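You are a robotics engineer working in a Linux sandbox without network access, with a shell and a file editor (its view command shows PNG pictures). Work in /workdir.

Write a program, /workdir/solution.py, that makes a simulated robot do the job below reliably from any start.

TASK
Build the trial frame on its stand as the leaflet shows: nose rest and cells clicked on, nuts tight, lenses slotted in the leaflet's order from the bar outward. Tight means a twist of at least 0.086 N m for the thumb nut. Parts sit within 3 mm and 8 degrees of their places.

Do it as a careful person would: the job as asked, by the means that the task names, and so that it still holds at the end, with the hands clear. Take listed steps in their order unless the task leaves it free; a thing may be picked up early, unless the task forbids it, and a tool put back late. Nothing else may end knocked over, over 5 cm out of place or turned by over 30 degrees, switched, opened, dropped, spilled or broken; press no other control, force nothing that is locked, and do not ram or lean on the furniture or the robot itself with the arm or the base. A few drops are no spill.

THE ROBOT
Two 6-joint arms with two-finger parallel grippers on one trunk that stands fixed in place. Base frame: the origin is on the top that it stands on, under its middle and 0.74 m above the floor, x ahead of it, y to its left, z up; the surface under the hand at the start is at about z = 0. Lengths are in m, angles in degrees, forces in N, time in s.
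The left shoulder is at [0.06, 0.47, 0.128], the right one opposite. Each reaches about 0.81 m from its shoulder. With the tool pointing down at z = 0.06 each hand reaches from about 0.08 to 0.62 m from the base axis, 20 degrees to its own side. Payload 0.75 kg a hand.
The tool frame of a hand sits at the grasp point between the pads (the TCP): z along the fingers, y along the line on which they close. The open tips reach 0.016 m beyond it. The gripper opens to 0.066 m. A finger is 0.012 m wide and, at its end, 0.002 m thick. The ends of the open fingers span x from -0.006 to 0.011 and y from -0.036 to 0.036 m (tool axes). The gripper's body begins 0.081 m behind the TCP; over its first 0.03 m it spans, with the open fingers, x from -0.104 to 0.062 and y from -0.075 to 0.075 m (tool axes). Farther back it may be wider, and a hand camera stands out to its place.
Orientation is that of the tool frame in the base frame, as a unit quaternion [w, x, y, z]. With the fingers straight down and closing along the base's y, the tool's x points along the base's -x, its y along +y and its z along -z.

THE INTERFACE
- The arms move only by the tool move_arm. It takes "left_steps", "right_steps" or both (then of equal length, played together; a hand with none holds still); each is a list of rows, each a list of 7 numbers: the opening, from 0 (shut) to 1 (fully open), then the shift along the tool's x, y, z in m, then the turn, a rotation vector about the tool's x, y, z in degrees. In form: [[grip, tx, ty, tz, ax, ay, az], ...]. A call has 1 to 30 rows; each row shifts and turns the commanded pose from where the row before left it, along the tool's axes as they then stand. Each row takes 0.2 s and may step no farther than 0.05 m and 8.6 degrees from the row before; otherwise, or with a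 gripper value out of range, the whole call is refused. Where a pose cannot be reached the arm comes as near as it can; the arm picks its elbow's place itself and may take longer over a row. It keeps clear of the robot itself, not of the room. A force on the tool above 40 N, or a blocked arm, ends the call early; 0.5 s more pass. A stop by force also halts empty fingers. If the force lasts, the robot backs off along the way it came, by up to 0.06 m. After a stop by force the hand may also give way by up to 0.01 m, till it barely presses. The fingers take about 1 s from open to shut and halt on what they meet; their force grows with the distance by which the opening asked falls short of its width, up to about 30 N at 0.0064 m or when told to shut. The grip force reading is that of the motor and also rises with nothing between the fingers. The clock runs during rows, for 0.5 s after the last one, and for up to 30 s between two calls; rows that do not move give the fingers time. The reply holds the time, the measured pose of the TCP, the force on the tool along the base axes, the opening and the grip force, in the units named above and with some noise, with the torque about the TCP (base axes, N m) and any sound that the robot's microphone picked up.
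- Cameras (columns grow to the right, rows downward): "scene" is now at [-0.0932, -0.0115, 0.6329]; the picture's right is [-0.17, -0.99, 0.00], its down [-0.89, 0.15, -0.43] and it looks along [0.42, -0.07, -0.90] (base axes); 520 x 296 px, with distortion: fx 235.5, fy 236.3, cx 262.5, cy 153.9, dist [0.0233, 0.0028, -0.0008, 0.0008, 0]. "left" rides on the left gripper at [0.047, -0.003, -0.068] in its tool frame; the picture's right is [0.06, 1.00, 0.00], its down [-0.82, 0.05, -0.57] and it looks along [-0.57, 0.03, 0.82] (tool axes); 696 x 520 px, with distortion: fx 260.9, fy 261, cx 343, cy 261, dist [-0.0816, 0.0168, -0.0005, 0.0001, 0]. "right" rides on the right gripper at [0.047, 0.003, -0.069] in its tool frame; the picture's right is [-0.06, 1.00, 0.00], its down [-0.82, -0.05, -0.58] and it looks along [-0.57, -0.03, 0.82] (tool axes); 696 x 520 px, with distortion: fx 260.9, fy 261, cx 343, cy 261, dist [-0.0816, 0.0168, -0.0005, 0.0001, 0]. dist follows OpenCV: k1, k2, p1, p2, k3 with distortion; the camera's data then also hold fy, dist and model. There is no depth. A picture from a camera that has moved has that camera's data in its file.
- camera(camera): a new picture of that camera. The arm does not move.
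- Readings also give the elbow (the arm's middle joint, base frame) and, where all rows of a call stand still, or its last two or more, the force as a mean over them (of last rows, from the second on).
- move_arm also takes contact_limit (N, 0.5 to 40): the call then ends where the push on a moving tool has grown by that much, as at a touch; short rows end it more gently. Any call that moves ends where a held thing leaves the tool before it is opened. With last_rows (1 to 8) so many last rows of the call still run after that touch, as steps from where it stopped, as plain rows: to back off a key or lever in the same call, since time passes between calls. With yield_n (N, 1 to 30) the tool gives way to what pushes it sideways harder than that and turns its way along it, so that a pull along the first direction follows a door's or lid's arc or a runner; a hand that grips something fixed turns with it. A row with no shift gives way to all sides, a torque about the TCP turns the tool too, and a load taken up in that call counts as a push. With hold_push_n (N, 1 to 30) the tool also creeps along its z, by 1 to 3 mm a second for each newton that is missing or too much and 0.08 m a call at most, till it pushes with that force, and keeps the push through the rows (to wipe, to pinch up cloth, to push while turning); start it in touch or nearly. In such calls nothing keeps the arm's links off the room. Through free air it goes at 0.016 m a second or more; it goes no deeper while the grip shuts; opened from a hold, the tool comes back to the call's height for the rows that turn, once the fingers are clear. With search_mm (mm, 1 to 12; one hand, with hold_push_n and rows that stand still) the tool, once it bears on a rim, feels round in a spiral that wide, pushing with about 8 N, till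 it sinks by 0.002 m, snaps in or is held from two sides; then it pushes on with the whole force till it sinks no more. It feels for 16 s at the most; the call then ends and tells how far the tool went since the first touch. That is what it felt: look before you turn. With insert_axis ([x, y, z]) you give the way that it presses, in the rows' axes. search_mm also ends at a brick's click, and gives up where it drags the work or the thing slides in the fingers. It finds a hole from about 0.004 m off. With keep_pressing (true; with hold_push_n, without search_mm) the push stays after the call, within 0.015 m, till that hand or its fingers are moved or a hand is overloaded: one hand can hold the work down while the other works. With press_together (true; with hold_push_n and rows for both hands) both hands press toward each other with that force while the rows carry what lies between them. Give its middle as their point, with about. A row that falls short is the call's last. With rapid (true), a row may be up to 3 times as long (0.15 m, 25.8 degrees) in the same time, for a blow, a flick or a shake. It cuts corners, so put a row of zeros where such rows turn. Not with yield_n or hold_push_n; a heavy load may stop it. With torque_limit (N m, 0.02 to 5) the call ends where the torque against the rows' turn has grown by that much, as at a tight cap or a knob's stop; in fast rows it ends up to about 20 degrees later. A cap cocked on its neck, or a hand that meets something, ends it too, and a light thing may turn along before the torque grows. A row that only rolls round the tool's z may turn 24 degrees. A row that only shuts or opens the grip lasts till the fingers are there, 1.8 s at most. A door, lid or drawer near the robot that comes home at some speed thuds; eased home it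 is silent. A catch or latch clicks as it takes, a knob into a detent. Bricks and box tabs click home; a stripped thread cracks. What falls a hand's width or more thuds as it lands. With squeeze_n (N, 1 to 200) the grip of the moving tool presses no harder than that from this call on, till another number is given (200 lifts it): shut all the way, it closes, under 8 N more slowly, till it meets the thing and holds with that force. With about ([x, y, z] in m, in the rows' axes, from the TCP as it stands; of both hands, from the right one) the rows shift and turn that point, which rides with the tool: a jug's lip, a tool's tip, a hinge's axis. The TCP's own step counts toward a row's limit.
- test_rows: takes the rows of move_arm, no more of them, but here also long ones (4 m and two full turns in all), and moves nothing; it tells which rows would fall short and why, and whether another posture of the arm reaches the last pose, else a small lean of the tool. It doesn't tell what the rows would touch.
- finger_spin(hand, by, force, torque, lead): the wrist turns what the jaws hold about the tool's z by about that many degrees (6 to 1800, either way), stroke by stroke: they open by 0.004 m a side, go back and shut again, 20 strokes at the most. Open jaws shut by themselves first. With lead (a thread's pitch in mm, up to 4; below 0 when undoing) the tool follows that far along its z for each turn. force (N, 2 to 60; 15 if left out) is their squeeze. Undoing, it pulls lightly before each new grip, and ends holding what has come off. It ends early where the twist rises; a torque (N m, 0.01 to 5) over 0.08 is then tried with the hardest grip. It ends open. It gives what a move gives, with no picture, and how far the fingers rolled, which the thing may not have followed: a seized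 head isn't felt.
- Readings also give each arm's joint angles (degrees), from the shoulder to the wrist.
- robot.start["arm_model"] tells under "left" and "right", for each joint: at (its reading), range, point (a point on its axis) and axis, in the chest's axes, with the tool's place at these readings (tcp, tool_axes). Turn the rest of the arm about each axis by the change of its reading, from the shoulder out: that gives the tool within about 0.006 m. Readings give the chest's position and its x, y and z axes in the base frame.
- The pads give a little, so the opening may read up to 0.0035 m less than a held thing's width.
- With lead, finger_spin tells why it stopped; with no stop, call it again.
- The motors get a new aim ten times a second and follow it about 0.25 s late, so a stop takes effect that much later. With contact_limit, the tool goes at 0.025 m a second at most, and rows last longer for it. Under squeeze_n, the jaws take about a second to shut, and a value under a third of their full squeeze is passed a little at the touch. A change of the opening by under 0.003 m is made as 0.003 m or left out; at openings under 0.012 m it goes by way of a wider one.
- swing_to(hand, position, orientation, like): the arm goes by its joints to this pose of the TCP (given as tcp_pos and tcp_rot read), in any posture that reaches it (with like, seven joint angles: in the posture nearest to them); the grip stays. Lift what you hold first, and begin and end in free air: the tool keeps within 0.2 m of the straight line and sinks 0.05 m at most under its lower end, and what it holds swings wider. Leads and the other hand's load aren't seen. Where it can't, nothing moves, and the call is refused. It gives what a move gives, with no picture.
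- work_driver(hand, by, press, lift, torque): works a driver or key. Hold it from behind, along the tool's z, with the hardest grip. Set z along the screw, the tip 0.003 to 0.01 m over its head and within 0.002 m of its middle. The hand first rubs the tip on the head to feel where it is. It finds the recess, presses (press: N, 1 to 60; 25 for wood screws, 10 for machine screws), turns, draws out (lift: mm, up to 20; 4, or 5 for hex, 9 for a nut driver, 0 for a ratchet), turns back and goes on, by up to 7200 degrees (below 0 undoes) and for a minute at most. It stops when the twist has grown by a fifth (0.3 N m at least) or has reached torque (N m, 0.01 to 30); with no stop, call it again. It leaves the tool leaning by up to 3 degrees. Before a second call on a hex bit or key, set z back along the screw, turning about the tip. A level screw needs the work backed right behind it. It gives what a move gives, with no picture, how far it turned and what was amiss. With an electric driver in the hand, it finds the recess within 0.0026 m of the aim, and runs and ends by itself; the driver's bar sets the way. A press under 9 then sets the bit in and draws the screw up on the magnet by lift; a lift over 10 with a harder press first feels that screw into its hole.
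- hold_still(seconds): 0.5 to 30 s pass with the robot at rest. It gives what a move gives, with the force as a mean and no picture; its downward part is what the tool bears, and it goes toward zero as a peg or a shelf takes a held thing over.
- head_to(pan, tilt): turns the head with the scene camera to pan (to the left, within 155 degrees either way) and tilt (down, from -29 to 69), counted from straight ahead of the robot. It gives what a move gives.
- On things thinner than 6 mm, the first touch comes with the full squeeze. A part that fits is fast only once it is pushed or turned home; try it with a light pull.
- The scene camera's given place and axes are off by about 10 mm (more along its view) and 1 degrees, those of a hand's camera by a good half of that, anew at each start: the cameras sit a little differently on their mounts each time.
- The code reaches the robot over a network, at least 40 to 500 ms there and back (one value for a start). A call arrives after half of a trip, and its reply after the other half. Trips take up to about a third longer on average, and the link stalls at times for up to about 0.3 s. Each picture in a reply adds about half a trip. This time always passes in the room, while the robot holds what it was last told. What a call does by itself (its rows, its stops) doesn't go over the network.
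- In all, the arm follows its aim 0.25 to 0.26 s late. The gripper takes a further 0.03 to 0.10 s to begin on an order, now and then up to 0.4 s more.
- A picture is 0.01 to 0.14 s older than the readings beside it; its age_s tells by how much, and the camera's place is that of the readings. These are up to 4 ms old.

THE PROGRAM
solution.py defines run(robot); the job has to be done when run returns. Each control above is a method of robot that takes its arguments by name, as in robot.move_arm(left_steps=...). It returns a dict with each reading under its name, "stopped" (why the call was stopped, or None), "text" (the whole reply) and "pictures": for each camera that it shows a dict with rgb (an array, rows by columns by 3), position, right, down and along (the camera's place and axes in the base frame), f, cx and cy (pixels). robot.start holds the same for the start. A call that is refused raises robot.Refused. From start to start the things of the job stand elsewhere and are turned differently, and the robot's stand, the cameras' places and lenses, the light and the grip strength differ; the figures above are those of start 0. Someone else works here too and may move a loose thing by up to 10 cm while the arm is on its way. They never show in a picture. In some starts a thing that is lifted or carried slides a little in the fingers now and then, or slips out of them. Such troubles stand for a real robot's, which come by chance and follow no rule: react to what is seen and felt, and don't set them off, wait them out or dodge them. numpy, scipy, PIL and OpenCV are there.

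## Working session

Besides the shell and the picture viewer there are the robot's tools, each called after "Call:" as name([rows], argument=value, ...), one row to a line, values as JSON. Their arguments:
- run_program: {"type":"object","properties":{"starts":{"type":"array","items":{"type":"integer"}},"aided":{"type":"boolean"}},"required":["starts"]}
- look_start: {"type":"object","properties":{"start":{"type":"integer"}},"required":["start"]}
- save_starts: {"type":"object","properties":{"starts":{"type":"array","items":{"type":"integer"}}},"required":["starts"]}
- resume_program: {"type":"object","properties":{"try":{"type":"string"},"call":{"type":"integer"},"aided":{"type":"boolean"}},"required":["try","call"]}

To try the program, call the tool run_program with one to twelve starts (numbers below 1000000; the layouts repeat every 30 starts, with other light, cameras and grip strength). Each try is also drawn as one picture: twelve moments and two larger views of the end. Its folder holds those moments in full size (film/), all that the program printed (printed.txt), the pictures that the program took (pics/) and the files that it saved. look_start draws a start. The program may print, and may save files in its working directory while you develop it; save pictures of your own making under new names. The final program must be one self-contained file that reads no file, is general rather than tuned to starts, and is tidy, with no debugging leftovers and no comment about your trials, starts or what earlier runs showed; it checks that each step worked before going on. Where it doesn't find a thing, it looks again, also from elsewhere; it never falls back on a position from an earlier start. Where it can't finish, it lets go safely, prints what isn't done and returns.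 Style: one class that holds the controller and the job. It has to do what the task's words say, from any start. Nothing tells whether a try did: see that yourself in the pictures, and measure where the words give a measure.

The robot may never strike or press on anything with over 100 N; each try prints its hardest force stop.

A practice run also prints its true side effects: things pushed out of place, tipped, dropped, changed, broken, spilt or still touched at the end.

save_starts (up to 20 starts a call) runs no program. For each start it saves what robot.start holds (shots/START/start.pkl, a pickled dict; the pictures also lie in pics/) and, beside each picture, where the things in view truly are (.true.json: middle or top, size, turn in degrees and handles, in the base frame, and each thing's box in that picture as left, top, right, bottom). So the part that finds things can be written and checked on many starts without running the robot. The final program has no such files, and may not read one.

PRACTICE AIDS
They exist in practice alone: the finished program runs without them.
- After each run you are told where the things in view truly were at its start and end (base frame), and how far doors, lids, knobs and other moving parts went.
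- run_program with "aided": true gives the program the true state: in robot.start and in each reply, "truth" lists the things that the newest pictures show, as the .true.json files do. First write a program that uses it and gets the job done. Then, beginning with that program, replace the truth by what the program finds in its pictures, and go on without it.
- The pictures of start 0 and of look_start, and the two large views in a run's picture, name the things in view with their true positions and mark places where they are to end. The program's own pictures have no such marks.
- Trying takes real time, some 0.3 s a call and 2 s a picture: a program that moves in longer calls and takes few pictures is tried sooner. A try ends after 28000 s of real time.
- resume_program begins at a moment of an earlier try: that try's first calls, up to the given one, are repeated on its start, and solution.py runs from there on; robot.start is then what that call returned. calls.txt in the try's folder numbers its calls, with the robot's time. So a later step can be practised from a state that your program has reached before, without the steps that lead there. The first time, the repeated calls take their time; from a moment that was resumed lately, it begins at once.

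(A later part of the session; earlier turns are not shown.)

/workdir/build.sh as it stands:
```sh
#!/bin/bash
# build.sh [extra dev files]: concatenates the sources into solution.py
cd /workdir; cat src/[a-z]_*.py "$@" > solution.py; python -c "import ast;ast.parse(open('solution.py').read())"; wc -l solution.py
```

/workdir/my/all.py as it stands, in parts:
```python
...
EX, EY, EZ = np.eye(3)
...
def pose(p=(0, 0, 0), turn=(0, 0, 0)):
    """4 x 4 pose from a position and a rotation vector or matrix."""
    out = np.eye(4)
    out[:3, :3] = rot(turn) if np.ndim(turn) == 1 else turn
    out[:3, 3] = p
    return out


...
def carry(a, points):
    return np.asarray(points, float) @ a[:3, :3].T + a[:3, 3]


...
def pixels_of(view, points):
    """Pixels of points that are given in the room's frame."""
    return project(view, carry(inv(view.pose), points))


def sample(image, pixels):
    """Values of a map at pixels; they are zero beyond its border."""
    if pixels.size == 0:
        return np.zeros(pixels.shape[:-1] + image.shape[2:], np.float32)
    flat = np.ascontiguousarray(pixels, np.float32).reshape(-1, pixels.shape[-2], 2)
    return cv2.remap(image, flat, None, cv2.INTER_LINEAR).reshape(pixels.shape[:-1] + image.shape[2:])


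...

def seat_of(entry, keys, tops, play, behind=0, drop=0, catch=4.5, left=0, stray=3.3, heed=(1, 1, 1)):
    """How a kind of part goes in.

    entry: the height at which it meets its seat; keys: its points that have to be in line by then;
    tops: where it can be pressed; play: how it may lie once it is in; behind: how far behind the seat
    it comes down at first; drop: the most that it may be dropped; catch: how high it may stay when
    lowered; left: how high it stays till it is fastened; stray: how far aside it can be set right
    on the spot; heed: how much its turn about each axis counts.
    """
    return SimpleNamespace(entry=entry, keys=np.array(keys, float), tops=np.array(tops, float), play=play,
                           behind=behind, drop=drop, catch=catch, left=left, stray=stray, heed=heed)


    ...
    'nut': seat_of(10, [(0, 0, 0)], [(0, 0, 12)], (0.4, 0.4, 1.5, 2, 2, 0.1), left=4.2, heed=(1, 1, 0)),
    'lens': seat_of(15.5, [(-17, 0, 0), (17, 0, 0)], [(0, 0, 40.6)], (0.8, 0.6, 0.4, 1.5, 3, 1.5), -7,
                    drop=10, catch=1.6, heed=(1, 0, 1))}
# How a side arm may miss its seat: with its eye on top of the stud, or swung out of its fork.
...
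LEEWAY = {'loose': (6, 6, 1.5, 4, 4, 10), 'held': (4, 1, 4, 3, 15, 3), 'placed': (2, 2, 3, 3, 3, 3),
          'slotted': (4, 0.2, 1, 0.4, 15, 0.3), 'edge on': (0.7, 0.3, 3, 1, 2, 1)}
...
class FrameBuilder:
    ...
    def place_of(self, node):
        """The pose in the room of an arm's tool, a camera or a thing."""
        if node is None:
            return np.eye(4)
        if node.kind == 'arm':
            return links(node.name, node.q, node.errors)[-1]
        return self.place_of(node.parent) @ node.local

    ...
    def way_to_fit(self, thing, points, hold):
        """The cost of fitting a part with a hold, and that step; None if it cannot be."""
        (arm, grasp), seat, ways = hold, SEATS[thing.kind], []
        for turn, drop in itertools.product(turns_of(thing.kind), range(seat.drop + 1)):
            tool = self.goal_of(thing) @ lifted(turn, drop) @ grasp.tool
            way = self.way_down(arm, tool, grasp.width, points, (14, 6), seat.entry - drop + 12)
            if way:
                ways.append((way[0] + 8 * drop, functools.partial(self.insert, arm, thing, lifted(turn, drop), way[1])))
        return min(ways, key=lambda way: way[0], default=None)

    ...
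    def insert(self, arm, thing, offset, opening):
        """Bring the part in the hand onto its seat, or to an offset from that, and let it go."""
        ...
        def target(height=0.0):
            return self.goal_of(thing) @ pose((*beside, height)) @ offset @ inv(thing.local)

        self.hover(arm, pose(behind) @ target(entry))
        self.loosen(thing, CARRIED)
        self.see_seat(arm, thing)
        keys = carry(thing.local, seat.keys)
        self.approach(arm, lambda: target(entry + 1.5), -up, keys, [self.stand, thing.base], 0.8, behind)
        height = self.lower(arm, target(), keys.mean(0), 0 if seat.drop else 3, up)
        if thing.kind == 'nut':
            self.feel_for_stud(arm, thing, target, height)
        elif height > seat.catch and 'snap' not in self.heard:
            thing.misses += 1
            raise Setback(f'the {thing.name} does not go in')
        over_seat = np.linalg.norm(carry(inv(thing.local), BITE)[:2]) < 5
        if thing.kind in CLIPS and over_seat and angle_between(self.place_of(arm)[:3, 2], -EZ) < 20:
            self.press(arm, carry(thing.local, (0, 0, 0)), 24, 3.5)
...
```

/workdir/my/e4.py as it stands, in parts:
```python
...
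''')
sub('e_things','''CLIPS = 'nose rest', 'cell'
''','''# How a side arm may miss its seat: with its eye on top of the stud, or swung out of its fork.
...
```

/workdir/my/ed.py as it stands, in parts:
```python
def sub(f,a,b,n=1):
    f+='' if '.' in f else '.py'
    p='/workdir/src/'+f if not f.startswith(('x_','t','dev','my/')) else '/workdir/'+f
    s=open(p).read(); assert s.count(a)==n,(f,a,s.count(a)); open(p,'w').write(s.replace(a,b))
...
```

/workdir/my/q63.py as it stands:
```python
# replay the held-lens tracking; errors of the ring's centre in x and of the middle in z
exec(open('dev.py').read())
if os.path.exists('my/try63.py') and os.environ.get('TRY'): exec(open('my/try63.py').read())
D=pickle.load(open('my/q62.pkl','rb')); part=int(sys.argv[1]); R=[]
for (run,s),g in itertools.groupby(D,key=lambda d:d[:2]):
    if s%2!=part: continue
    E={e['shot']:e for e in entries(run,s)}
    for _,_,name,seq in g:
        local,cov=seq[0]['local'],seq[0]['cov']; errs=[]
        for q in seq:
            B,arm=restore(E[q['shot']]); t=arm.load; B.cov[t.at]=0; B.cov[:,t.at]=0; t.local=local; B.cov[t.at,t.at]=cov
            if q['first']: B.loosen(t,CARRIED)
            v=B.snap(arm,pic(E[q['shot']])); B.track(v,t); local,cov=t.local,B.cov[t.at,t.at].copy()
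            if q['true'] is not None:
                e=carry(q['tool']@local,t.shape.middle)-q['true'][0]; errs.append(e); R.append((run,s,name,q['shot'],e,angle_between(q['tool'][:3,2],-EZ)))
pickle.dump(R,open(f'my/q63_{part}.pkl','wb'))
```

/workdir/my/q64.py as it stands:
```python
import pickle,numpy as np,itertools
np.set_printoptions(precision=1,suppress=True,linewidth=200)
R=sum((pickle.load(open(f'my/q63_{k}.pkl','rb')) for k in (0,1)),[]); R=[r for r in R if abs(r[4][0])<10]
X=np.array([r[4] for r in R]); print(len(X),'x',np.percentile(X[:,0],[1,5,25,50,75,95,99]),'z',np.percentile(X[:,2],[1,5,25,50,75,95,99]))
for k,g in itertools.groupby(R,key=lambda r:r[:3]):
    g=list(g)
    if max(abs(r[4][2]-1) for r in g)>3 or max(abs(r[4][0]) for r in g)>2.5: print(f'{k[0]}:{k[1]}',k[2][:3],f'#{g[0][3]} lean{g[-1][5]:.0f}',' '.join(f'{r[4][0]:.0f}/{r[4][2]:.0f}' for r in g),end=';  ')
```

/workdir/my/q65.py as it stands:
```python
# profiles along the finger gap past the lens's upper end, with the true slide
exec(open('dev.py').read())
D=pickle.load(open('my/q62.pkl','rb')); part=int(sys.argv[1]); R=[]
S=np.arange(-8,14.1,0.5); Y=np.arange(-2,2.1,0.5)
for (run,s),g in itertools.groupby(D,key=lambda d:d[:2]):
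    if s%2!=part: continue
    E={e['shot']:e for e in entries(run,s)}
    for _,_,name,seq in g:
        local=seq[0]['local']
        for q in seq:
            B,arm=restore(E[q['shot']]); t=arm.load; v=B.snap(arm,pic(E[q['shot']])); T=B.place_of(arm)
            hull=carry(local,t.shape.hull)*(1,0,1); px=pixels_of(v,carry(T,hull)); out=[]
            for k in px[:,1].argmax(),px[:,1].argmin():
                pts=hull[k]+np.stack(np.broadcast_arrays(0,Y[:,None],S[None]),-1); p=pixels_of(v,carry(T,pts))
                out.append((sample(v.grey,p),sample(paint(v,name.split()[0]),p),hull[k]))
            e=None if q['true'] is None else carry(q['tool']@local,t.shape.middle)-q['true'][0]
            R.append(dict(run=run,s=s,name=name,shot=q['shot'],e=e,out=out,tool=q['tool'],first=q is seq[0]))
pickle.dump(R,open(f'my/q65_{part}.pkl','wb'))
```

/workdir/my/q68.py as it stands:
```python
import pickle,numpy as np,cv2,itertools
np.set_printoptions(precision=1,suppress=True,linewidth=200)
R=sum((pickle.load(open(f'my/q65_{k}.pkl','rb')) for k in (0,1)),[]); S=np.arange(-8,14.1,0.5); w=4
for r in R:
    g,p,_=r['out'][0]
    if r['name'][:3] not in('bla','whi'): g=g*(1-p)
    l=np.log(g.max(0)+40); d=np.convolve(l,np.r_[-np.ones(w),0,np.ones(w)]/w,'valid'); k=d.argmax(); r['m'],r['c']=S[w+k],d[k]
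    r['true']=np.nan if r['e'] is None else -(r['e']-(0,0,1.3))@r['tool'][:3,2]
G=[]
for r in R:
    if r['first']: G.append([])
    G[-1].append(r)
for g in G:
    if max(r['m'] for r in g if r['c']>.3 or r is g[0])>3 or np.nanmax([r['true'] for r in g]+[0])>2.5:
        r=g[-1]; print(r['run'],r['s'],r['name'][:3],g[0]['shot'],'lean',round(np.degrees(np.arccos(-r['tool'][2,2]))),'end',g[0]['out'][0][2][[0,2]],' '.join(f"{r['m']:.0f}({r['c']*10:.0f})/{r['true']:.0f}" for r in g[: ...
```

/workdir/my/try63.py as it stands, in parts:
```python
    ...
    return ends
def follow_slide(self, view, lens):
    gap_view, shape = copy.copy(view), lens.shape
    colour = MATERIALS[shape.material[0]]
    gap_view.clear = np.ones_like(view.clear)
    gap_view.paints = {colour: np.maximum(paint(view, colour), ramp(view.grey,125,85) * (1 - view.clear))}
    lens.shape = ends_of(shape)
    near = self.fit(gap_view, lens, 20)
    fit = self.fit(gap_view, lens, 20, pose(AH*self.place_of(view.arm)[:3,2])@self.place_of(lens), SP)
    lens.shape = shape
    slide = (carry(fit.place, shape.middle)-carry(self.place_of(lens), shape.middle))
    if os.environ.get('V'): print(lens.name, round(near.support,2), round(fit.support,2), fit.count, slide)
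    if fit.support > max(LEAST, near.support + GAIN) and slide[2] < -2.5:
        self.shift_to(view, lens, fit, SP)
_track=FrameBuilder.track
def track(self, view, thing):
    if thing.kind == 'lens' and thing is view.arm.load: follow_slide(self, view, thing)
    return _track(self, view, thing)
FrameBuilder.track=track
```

```bash
cd /workdir && sed -i 's/for k in px\[:,1\].argmax(),px\[:,1\].argmin():/for k in (px[:,1]+999*(t.shape.hull[:,2]>40)).argmax(),px[:,1].argmin():/' my/q65.py && (python my/q65.py 0 & python my/q65.py 1; wait); sed -i "s/    if r\['name'\]\[:3\] not in('bla','whi'): g=g\*(1-p)/    pass/" my/q68.py; python my/q68.py
```

```text
30 62 gre 144 lean 1 end [-3.4  8.5] 1(8)/nan 5(9)/4 4(8)/3 -4(7)/3
30 66 yel 143 lean 0 end [-4.1  9.1] 1(9)/nan 6(7)/5 6(6)/5 6(5)/4 6(5)/5
30 66 blu 151 lean 0 end [-3.3  9.5] 0(11)/nan 4(8)/4 4(8)/4 2(5)/4
30 66 whi 166 lean 1 end [-3.6  8.8] 0(7)/nan 6(7)/5 6(6)/4 6(5)/4 6(5)/4
30 88 blu 253 lean 15 end [-1.5  7.6] 8(5)/nan 7(3)/1 8(3)/0 -2(2)/-0
35 100 yel 138 lean 0 end [-2.4  9.2] 0(7)/nan 0(8)/1 5(5)/6 5(5)/5 5(6)/5
35 100 whi 170 lean 2 end [-1.3  8.9] 4(5)/nan 4(6)/0 8(6)/3 7(5)/3 8(5)/3 8(6)/3
35 118 bla 128 lean 1 end [-2.9  8.9] -0(9)/nan 4(12)/5 4(10)/4 4(9)/5
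35 118 yel 135 lean 32 end [-0.9  5.8] -0(8)/nan 2(6)/7 2(5)/7 -4(4)/7 2(4)/7
35 118 whi 180 lean 16 end [-3.8  8.1] 0(7)/nan 2(7)/3 2(6)/2 2(3)/2 2(3)/2
35 80 blu 160 lean 1 end [-2.   7.3] 1(10)/nan 1(10)/0 4(8)/3 3(11)/3 4(7)/3
35 82 yel 140 lean 2 end [-5.1  9.1] 1(6)/nan 5(3)/2 6(2)/2 1(6)/2 0(6)/3
35 82 gre 155 lean 1 end [-4.2  8.8] 1(7)/nan 5(6)/5 4(6)/5 0(8)/4 2(7)/4
35 84 gre 152 lean 6 end [-3.5  9.1] 4(9)/nan 12(4)/1 12(4)/0 12(4)/0 12(4)/0 12(1)/-0
30 61 bla 166 lean 1 end [-0.5  9.8] 4(10)/nan 4(8)/4 4(9)/3 4(9)/3
30 61 gre 187 lean 1 end [-3.6  9. ] 1(13)/nan 4(11)/4 4(10)/2 4(9)/2 4(9)/2
30 69 red 170 lean 1 end [-3.6  9.3] 0(7)/nan 5(11)/4 4(10)/4 4(6)/3 4(6)/4 4(10)/5
30 79 red 157 lean 1 end [-3.7  8.9] 1(9)/nan 6(6)/6 6(10)/6 2(7)/5
30 89 gre 137 lean 1 end [-3.4  8.7] 0(10)/nan 5(11)/5 5(8)/4 1(6)/5
35 119 red 114 lean 1 end [-2.9  9.5] -0(10)/nan 6(8)/5 6(8)/4 6(7)/4
35 81 whi 181 lean 30 end [-2.  6.] -5(10)/nan -4(2)/3 -4(3)/3 -4(2)/3
35 95 blu 137 lean 1 end [-3.2  8.5] 0(13)/nan 6(12)/7 6(11)/6 6(9)/5
35 95 gre 144 lean 18 end [-1.5  6.8] 0(9)/nan 5(14)/7 5(8)/7 5(10)/7 4(7)/6
```

```bash
cd /workdir && cat my/ed.py && python - <<'EOF'
import sys; sys.path.insert(0,'my')
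from ed import *
sub('src/i_find.py','''    def track(self, view, thing):
        """Follow a part in a new view, where it was or near that; tells whether it shows."""
        spread = LEEWAY['edge on' if thing.kind == 'lens' and thing is view.arm.load else thing.state]
''','''    def follow_slide(self, view, lens):
        """If a lens has slid in the fingers, the dark end of its tab shows farther down the gap between them."""
        tool, slides = self.place_of(view.arm), np.arange(-8, 14.1, 0.5)
        corners = carry(lens.local, [(-6.7, 0, 40.6), (6.7, 0, 40.6)]) * (1, 0, 1)
        end = corners[pixels_of(view, carry(tool, corners))[:, 1].argmax()]
        strip = end + np.arange(-2, 2.1, 0.5)[:, None, None] * EY + slides[:, None] * EZ
        light = np.log(sample(view.grey, pixels_of(view, carry(tool, strip))).max(0) + 40)
        steps = np.convolve(light, np.sign(np.arange(-4, 5)) / 4, 'valid')
        slide = slides[4 + steps.argmax()]
        if steps.max() > 0.45 and 2.5 < slide < 10 and abs(end[0] + 3) < 6 and end[2] < 14:
            lens.local = pose(slide * EZ) @ lens.local

    def track(self, view, thing):
        """Follow a part in a new view, where it was or near that; tells whether it shows."""
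        edge_on = thing.kind == 'lens' and thing is view.arm.load
        if edge_on:
            self.follow_slide(view, thing)
        spread = LEEWAY['edge on' if edge_on else thing.state]
''')
EOF
rm my/try63.py; (python my/q63.py 0 & python my/q63.py 1; wait); python my/q64.py
```

```text
def sub(f,a,b,n=1):
    f+='' if '.' in f else '.py'
    p='/workdir/src/'+f if not f.startswith(('x_','t','dev','my/')) else '/workdir/'+f
    s=open(p).read(); assert s.count(a)==n,(f,a,s.count(a)); open(p,'w').write(s.replace(a,b))
def fn(f,name,new):
    "replace a def (method or function) by new text; empty text deletes it"
    import re
    p='/workdir/src/'+f+('' if '.' in f else '.py'); s=open(p).read()
    m=re.search(r'^( *)(@functools.cache\n)?def '+name+r'\(.*?(?=^\1(?:def |# --|@|class |[A-Z_]+ = |# [A-Z])|^def |\Z)',s,re.S|re.M); assert m,(f,name)
    tail=m[0][len(m[0].rstrip('\n')):]
    open(p,'w').write(s[:m.start()]+(new.strip('\n')+tail if new.strip() else '')+s[m.end():])
512 x [-4.2 -1.6 -0.6 -0.   0.5  1.3  2.7] z [-1.3 -0.2  0.8  1.4  2.2  5.9  7.2]
30:62 gre #145 lean1 -1/5 -1/4 -1/4;  30:66 yel #144 lean0 -1/7 -2/7 -2/6 -2/7;  30:66 blu #152 lean0 0/5 1/5 1/5;  30:66 whi #167 lean1 -1/6 -1/6 -2/6 -2/6;  35:100 yel #139 lean0 1/2 1/7 1/6 2/6;  35:100 whi #171 lean2 1/2 0/5 -0/6 -0/5 -1/5 -1/6 -0/5;  35:118 bla #129 lean1 -1/6 -1/7 -2/7;  35:118 yel #136 lean46 5/7 4/7 3/8 4/7 0/1 1/1 0/1;  35:118 whi #181 lean16 1/5 -0/3 0/3 -0/4;  35:82 gre #156 lean1 1/6 0/6 0/5 1/5;  35:84 red #122 lean3 1/2 0/1 -0/-0 0/-2;  35:90 whi #166 lean3 -1/3 -2/3 -1/4;  30:61 bla #167 lean1 1/4 1/4 -0/4;  30:61 gre #188 lean1 1/5 2/3 2/2 1/2;  30:69 red #171 lean1 -0/5 -0/5 -0/4 0/4 0/5 -1/4 -1/4 0/4 -1/4 -1/4;  30:79 red #158 lean1 -0/7 -1/7 -1/6;  30:89 gre #138 lean1 -1/6 -1/5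 -1/6;  35:103 blu #202 lean27 -4/1 -4/1 -4/2 -5/2;  35:103 whi #218 lean62 -1/1 -1/0 -1/1 -2/-0 -4/-1 -3/-1 -5/-1 -4/-2 -4/-0;  35:119 red #115 lean1 1/7 1/6 1/7;  35:77 bla #153 lean5 3/1 2/-0 3/-1;  35:77 yel #160 lean3 -1/1 -0/1 -0/1 -4/1 -3/-0 -3/-1 -2/-1;  35:81 whi #182 lean30 -1/4 -1/4 -1/4;  35:95 blu #138 lean1 -1/8 -1/7 -2/6;  35:95 gre #145 lean15 3/8 3/8 2/7 2/6 -0/1 0/-0 -1/-0 -0/-0;  Traceback (most recent call last):
  File "<stdin>", line 3, in <module>
  File "/workdir/my/ed.py", line 4, in sub
    s=open(p).read(); assert s.count(a)==n,(f,a,s.count(a)); open(p,'w').write(s.replace(a,b))
      ~~~~^^^
FileNotFoundError: [Errno 2] No such file or directory: '/workdir/src/src/i_find.py'
```

```bash
cd /workdir && python - <<'EOF'
import sys; sys.path.insert(0,'my')
from ed import *
sub('i_find','''    def track(self, view, thing):
        """Follow a part in a new view, where it was or near that; tells whether it shows."""
        spread = LEEWAY['edge on' if thing.kind == 'lens' and thing is view.arm.load else thing.state]
''','''    def follow_slide(self, view, lens):
        """If a lens has slid in the fingers, the dark end of its tab shows farther down the gap between them."""
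        tool, slides = self.place_of(view.arm), np.arange(-8, 14.1, 0.5)
        corners = carry(lens.local, [(-6.7, 0, 40.6), (6.7, 0, 40.6)]) * (1, 0, 1)
        end = corners[pixels_of(view, carry(tool, corners))[:, 1].argmax()]
        strip = end + np.arange(-2, 2.1, 0.5)[:, None, None] * EY + slides[:, None] * EZ
        light = np.log(sample(view.grey, pixels_of(view, carry(tool, strip))).max(0) + 40)
        steps = np.convolve(light, np.sign(np.arange(-4, 5)) / 4, 'valid')
        slide = slides[4 + steps.argmax()]
        if steps.max() > 0.45 and 2.5 < slide < 10 and abs(end[0] + 3) < 6 and end[2] < 14:
            lens.local = pose(slide * EZ) @ lens.local

    def track(self, view, thing):
        """Follow a part in a new view, where it was or near that; tells whether it shows."""
        edge_on = thing.kind == 'lens' and thing is view.arm.load
        if edge_on:
            self.follow_slide(view, thing)
        spread = LEEWAY['edge on' if edge_on else thing.state]
''')
EOF
(python my/q63.py 0 & python my/q63.py 1; wait); python my/q64.py
```

```text
512 x [-4.2 -1.4 -0.5  0.   0.5  1.2  2.5] z [-3.7 -2.2  0.3  1.1  1.8  3.2  4.4]
30:64 yel #139 lean19 -1/2 -2/-3 -1/-2 -2/-2;  30:86 gre #156 lean1 1/-3 1/-3 1/-3 1/-3;  30:88 blu #254 lean15 1/-6 0/-6 1/-6;  35:100 yel #139 lean0 1/2 1/4 1/3 1/4;  35:118 yel #136 lean46 5/7 4/7 3/8 4/7 0/1 1/1 0/1;  35:118 whi #181 lean16 1/5 -0/3 0/3 -0/4;  35:84 red #122 lean3 1/-0 0/-1 0/-2 1/-4;  35:90 whi #166 lean3 -1/3 -2/3 -1/4;  30:69 red #171 lean1 1/-3 1/-2 1/-3 1/-2 1/-1 1/-2 0/-2 1/-2 0/-2 0/-2;  30:79 bla #165 lean4 1/2 2/-4 2/-3;  30:79 gre #189 lean3 1/-0 2/-2 1/-2 2/-2;  35:103 blu #202 lean27 -4/1 -4/1 -4/2 -5/2;  35:103 whi #218 lean62 -1/1 -1/0 -1/1 -2/-0 -4/-1 -3/-1 -5/-1 -4/-2 -4/-0;  35:77 bla #153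 lean5 3/1 2/-0 3/-1;  35:77 yel #160 lean3 -1/1 -0/1 -0/1 -4/1 -3/-0 -3/-1 -2/-1;  35:81 whi #182 lean30 -1/4 -1/4 -1/4;  35:97 yel #133 lean2 1/-3 1/-3 1/-3 0/-4;  35:97 blu #141 lean2 1/-2 1/-4 1/-4 1/-4;  
```

```bash
cd /workdir && python - <<'EOF'
import sys; sys.path.insert(0,'my')
from ed import *
sub('i_find','''        slide = slides[4 + steps.argmax()]
        if steps.max() > 0.45 and 2.5 < slide < 10 and''','''        slide = slides[4 + steps.argmax()] - 1
        if steps.max() > 0.45 and 1.5 < slide < 9 and''')
sub('e_things','behind=0, drop=0, catch','behind=0, drops=(0,), catch')
sub('e_things','drop: the most that it may be dropped;','drops: how high above it it may be let go;')
sub('e_things','behind=behind, drop=drop,','behind=behind, drops=drops,')
sub('e_things',"seat_of(15.5, [(-17","seat_of(19, [(-17")
sub('e_things',"drop=10, catch=1.6","drops=range(2, 11), catch=1.6")
sub('j_plan','range(seat.drop + 1)','seat.drops')
sub('j_plan','way[0] + 8 * drop,','way[0] + 8 * (drop - seat.drops[0]),')
sub('k_hands','0 if seat.drop else 3, up','0 if offset[2, 3] else 3, up')
EOF
grep -n "\.drop\b" src/*.py; (python my/q63.py 0 & python my/q63.py 1; wait); python my/q64.py | head -1; cat src/h_travel.py; cat my/d4.py
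```

```text
512 x [-4.2 -1.4 -0.5  0.   0.5  1.2  2.5] z [-3.1 -1.4  0.5  1.2  1.8  3.3  4.5]

    # -- Getting about ---------------------------------------------------------------------------

    def extent(self, arm):
        """Points that span a hand and its load, in the tool's frame."""
        back = inv(self.place_of(arm))
        return np.vstack([hand_hull(max(arm.opening, 66 * arm.grip))]
                         + [carry(back @ self.place_of(thing), thing.shape.hull) for thing in self.riders(arm)])

    def balls(self, arm, q):
        balls = arm_balls(arm.name, q, arm.errors)
        if arm.load:
            hull = arm.load.shape.hull
            points = carry(links(arm.name, q, arm.errors)[-1] @ arm.load.local, hull[::1 + len(hull) // 12])
            balls = np.vstack([balls, np.c_[points, np.full(len(points), 10)]])
        return balls

    def room_gap(self, balls):
        """How far balls are from the leaflet and the head's mast."""
        local = carry(inv(self.leaflet @ turn_y(LEAFLET_LEAN)), balls[:, :3])
        nearest = np.clip(local, (0, -LEAFLET_HALF, 0), (150, LEAFLET_HALF, LEAFLET_HEIGHT))
        return min((np.linalg.norm(local - nearest, axis=1) - balls[:, 3]).min(), ball_gap(balls, MAST_BALLS))

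    def hand_gap(self, arm, q, opening):
        """The same for an arm in a posture; where it is close, the hand's true shape counts."""
        balls = arm_balls(arm.name, q, arm.errors)
        free = self.room_gap(balls)
        if -25 < free < 15:
            cloud = carry(links(arm.name, q, arm.errors)[-1], hand_cloud(opening))
            balls = np.vstack([balls[:-len(HAND_BALLS)], np.c_[cloud, np.full(len(cloud), 8)]])
            free = max(free, min(15, self.room_gap(balls)))
        return free

    def rise(self, arm, q):
        """The joint path on which a hand goes straight up from q till it is above all that is on the bench."""
        tool = links(arm.name, q, arm.errors)[-1]
        need = CEILING - carry(tool, self.extent(arm))[:, 2].min()
        heights = np.linspace(0, need, 2 + int(need / 10))[1:] if need > 0 else []
        return [q] + [self.posture(arm, lifted(tool, z)) for z in heights]

    def crossing(self, arm, start, end, tuck, swing):
        """A joint path that stays above the bench; on the way the arm is tucked in and swung out by some degrees."""
        path, extent = [], self.extent(arm)
        for share in np.linspace(0, 1, 2 + int((np.abs(end - start).max() + 2 * max(tuck, swing)) / 3)):
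            along = ramp(share, 0.2, 0.8) if swing else share
            away = ramp(min(share, 1 - share), 0, 0.2) if swing else math.sin(math.pi * share)
            q = np.clip(start + along * (end - start) + away * np.array([-swing, -tuck, 0.7 * tuck, 0, 0, 0]), LOWEST, HIGHEST)
            while carry(links(arm.name, q, arm.errors)[-1], extent)[:, 2].min() < CEILING - 5 and q[1] > LOWEST[1]:
                q[1] -= 0.5
            path.append(q)
        return path

    def route(self, arm, q):
        """A path to q that is clear of the room and the other arm, or None."""
        up, down = self.rise(arm, arm.q), self.rise(arm, q)[::-1]
        other = self.balls(self.other(arm), self.other(arm).q)

        def gaps(path):
            return np.array([(self.room_gap(b), ball_gap(b, other)) for b in (self.balls(arm, p) for p in path)])

        least = np.minimum((20, 25), gaps([up[-1], down[0]]).min(0) - 3)
        if gaps(down)[:, 1].min() < 15:
            return None
        for tuck, swing in (0, 0), (12, 0), (25, 0), (45, 0), (0, 15), (15, 15), (30, 30), (30, 60):
            across = self.crossing(arm, up[-1], down[0], tuck, swing)
            if np.all(gaps(across) > least):
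                return up + across + down
        return None

    def check(self, arm, stopped):
        if stopped:
            raise Setback(f'the {arm.name} arm was stopped: {stopped}')

    def follow(self, arm, path, pace=32.0):
        self.check(arm, self.move(arm, path, pace))

    def get_free(self, arm):
        """If an arm's commanded pose is in doubt, take it up into free air and set that anew."""
        if not arm.sure:
            arm.aim = arm.q if arm.aim is None else arm.aim
            path = self.rise(arm, arm.q)
            if len(path) > 1:
                self.move(arm, path, 20, learn=False)
            with contextlib.suppress(Setback):
                self.anchor(arm)

    def travel(self, arm, q, beside=False):
        """Take an arm to a posture over the top of things; the other arm makes way if it has to."""
        self.get_free(arm)
        other, path = self.other(arm), self.route(arm, q)
        crowded = path is None or ball_gap(self.balls(arm, q), self.balls(other, other.q)) < 90
        if crowded and not beside and np.abs(other.q - PARKED)[:5].max() > 5:
            self.park(other)
            path = self.route(arm, q)
        if path is None:
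            raise Setback(f'the {arm.name} arm has no clear way')
        self.follow(arm, path)

    def park(self, arm):
        parked = np.r_[PARKED[:5], np.clip(arm.q[5], -90, 90)]
        self.get_free(arm)
        self.follow(arm, self.route(arm, parked) or self.rise(arm, arm.q) + [parked])

    def viewpoint(self, arm, target, distance, tilts=(0, 12, 24, 36), headings=range(-180, 180, 30), near=None):
        """The handiest posture from which an arm's camera sees a point, with a cost; None if there is none."""
        found, near = [], arm.q if near is None else near
        for tilt, heading in itertools.product(tilts, headings):
            axes = rot((0, 0, heading)) @ rot((0, 9 - tilt, 0)) @ DOWN
            tool, sight = pose(target - axes @ (distance * SIGHT + arm.mount[:3, 3]), axes), axes @ SIGHT
            too_low = max(0, CEILING - 15 - carry(tool, self.extent(arm))[:, 2].min())
            q = joints_for(arm.name, pose(too_low * sight / sight[2]) @ tool, arm.errors)
            if slack(q) > 3:
                found.append((3 * abs(tilt - tilts[0]) + 0.3 * np.abs(q - near).sum(), tilt, heading, q))
        for cost, _, _, q in sorted(found):
            if self.room_gap(self.balls(arm, q)) > 20:
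                return cost, q
        return None
# dry run of the handling code on the kinematic stand-in, with looks faked
exec(open('dev.py').read()); exec(open('x_log.py').read()); os.chdir('my')
s=int(sys.argv[1]); S=Sim(s); B=Logged(S,open(f'scene{s}.pkl','rb').read()); B.heard=''; B.touched=False
for t in B.things: t.done=False; t.steps=t.misses=0; t.examined=True
for a in B.arms: a.examined=True
def look(arm,*things): return SimpleNamespace(seen=B.things,arm=arm)
B.look=look; th0=B.take_hold
def take_hold(arm,thing,grasp):
    S.op[arm.name]=grasp.width; sg=B.set_grip; B.set_grip=lambda *a:None; arm.grip=grasp.width/66; arm.opening=grasp.width; th0(arm,thing,grasp); B.set_grip=sg
B.take_hold=take_hold
ph=B.push_home
def push_home(t):
    try: ph(t)
    except Setback: pass
    t.done=t.examined=True; B.expect_seated(t,0)
B.push_home=push_home
tg=B.tighten
def tighten(t):
    try: tg(t)
    except Setback as e: B.note(e)
    t.done=t.examined=True
B.tighten=tighten
B.examine=lambda t:setattr(t,'examined',True); SKIP=8; B.get_bearings=B.check_frame=lambda:0; B.build()
```

```bash
cd /workdir && ls my/scene*.pkl | head -20; (time python my/d4.py 12) 2>&1 | tail -5; tail -5 my/log.txt | cut -c1-200; grep -c SETBACK my/log.txt; cat x_log.py x_exp.py
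```

```text
my/scene0.pkl
my/scene1.pkl
my/scene10.pkl
my/scene11.pkl
my/scene12.pkl
my/scene13.pkl
my/scene14.pkl
my/scene16.pkl
my/scene19.pkl
my/scene2.pkl
my/scene20.pkl
my/scene21.pkl
my/scene24.pkl
my/scene3.pkl
my/scene4.pkl
my/scene5.pkl
my/scene6.pkl
my/scene7.pkl
my/scene8.pkl
my/scene9.pkl

real	1m43.901s
user	1m43.837s
sys	0m0.184s
   557 c652  lower 0.50 0.46 [0 0 0] [-0.  0.  0.]
   557 c653  lower -0.30 -0.05 [0 0 0] [-0. -0.  0.]
   559 c656  sits True [ 0. -0.  0.] 0.00 [0.]
   559 c656 PARK left
   559 c657 PARK right
0


import pickle,os,io,time,traceback,re
np.set_printoptions(precision=1,suppress=True,linewidth=190)
class _P(pickle.Pickler):
    def persistent_id(s,o):
        for k,v in SHAPES.items():
            if o is v: return k
        if isinstance(o,SimpleNamespace) and (hasattr(o,'slope_x') or hasattr(o,'planes')): return 'none'
    def reducer_override(s,o):
        return (SimpleNamespace,(),o.__dict__) if isinstance(o,Node) else NotImplemented
class _U(pickle.Unpickler):
    def persistent_load(s,k): return SHAPES.get(k)
    def find_class(s,m,n): return Node if n in('Node','SimpleNamespace') else super().find_class(m,n)
_SKIP=('robot','logf','shot','now','truth','txt','ncall','depth')
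def _dump(B):
    f=io.BytesIO(); _P(f).dump({k:v for k,v in B.__dict__.items() if k not in _SKIP and not callable(v)}); return f.getvalue()
def _s(x):
    if isinstance(x,Node): return x.name if hasattr(x,'name') else f'grasp{carry(x.tool,BITE)}z{x.tool[:3,2]}y{x.tool[:3,1]}'
    if isinstance(x,np.ndarray): return str(twist(x) if x.shape==(4,4) else x)
    if isinstance(x,float): return f'{x:.2f}'
    if isinstance(x,(list,tuple)): return '['+','.join(map(_s,x))+']'
    return '' if callable(x) or isinstance(x,SimpleNamespace) else str(x)
class Logged(FrameBuilder):
    def __init__(s,robot,state=None):
        s.logf=open('log.pkl','wb'); s.txt=open('log.txt','w'); s.shot=s.now=s.ncall=s.depth=0; s.truth=robot.start.get('truth')
        if state is None: super().__init__(robot)
        else: s.trouble=''; s.__dict__.update(_U(io.BytesIO(state)).load()); s.robot=robot; [t.__dict__.setdefault('nut',s.parts[k+2] if k in(4,5) else None) for k,t in enumerate(s.parts)]; [t.__dict__.setdefault(k,0) for t in s.things for k in 'run pushes reviews impasses fitted askew'.split()]; s.take_readings(robot.start)
    def note(s,*a): s.txt.write(f'{s.now:6.0f} c{s.ncall} '+' '*s.depth+' '.join(map(_s,a))+'\n'); s.txt.flush()
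    def take_readings(s,reply):
        s.now=reply['time']; return super().take_readings(reply)
    def call(s,control,**kw):
        s.ncall+=1; r=super().call(control,**kw)
        extra=[l for l in r.get('text','').split('\n') if l.strip() and not re.match(r'(time|left_|right_|chest|head pan|stops so far|(left|right) joints allow)',l)]
        if extra or r['stopped']: s.note('  >',control,r['stopped'],' | '.join(extra)[:500])
        return r
    def snap(s,arm,picture=None):
        given=picture is not None
        if not given:
            s.ncall+=1; r=s.robot.camera(camera=arm.name); picture=r['pictures'][arm.name]; s.truth=r.get('truth')
        p={k:v for k,v in picture.items() if k!='rgb'}
        p['png']=cv2.imencode('.png',np.uint8(picture['rgb']))[1] if given else None
        s.shot+=not given
        cov=s.cov; s.cov=np.float32(cov); state=_dump(s); s.cov=cov
        pickle.dump(dict(state=state,picture=p,arm=arm.name,truth=s.truth,time=s.now,shot=s.shot,where=[f.name for f in traceback.extract_stack()[-9:-1] if f.name not in('w','look')]),s.logf); s.logf.flush()
        s.merits=[]
        return super().snap(arm,picture)
    def fit(s,view,thing,*a,**k):
        f=super().fit(view,thing,*a,**k); s.merits.append((thing,f)); return f
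    def look(s,arm,*things):
        was={t:inv(s.place_of(arm))@s.place_of(t) for t in s.things if t.state!='unseen'}
        v=super().look(arm,*things); out=[]
        for t in dict.fromkeys(t for t,f in s.merits):
            F=[f for u,f in s.merits if u is t]; d=''
            if t in was and t in v.seen: g=gap(inv(s.place_of(arm))@s.place_of(t)@pose(t.shape.middle),was[t]@pose(t.shape.middle)); d=f' d{np.linalg.norm(g[:3]):.1f}/{np.linalg.norm(g[3:]):.1f}'
            out.append(('' if t in v.seen else '!')+t.name+' '+','.join(f'{merit(f)*100:.0f}' for f in F[:2])+(f'+{len(F)-2}' if len(F)>2 else '')+f' n{F[0].count}'+d)
        s.merits=[]; s.note(f'#{s.shot}',arm.name[0].upper(),'; '.join(out)); return v
    def aside(s,*a):
        r=super().aside(*a); s.note('aside',np.linalg.norm(r,axis=1)); return r
    def plan(s,thing):
        t=time.process_time()
        r=super().plan(thing); s.note('PLAN',thing.name,f'{time.process_time()-t:.1f}s'); return r
    def best_fit(s,views,thing,places,spread):
        f=super().best_fit(views,thing,places,spread)
        if f and (len(places)>1 or merit(f)>0.3): s.note('best',thing.name,len(places),float(merit(f)),carry(f.place,thing.shape.middle),'up',f.place[2,:3])
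        return f
    def take_hold(s,arm,*a):
        try: super().take_hold(arm,*a)
        finally: s.note('opening',float(arm.opening))
    def advance(s,thing):
        os.makedirs('states',exist_ok=True); open(f'states/{s.ncall}.pkl','wb').write(_dump(s))
        if s.now>LIMIT: raise TimeoutError
        try: super().advance(thing)
        except Setback as e:
            if SKIP and ('no way' in str(e) or thing.steps>=SKIP) and thing.kind!='bar':
                s.note('SKIPPED',thing.name,e); s.recover()
                for a in s.arms:
                    if a.load: s.set_aside(a)
                for t in s.parts:
                    if t is thing or t.base is thing or (thing.kind=='side arm' and t.name==thing.name.replace('side arm','nut')): t.done=t.examined=True
            else: raise
def _wrap(name):
    def w(s,*a,**k):
        s.note(name.upper(),*a); s.depth+=1
        try: return getattr(FrameBuilder,name)(s,*a,**k)
        finally: s.depth-=1
    setattr(Logged,name,w)
for _n in 'pick insert hand_over lay_down examine find search recover park lose tighten spin straighten make_way reseat swing_back push_home check_frame survey set_aside review_load'.split():
    if hasattr(FrameBuilder,_n): _wrap(_n)
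LIMIT,SKIP=1e9,0
def run(robot):
    state=open(RESUME,'rb').read() if 'RESUME' in globals() else None
    B=Logged(robot,state)
    try:
        if 'experiment' in globals(): experiment(B)
        elif state is None: B.build()
        else: B.get_bearings=lambda:0; B.build()
    except Exception: B.note(traceback.format_exc()[-600:])
    B.note('END')
LIMIT,SKIP=2600,14
```

```bash
cd /workdir && echo "LIMIT,SKIP=3200,0" > x_exp.py && ./build.sh x_log.py x_exp.py
```

```text
2723 solution.py
```

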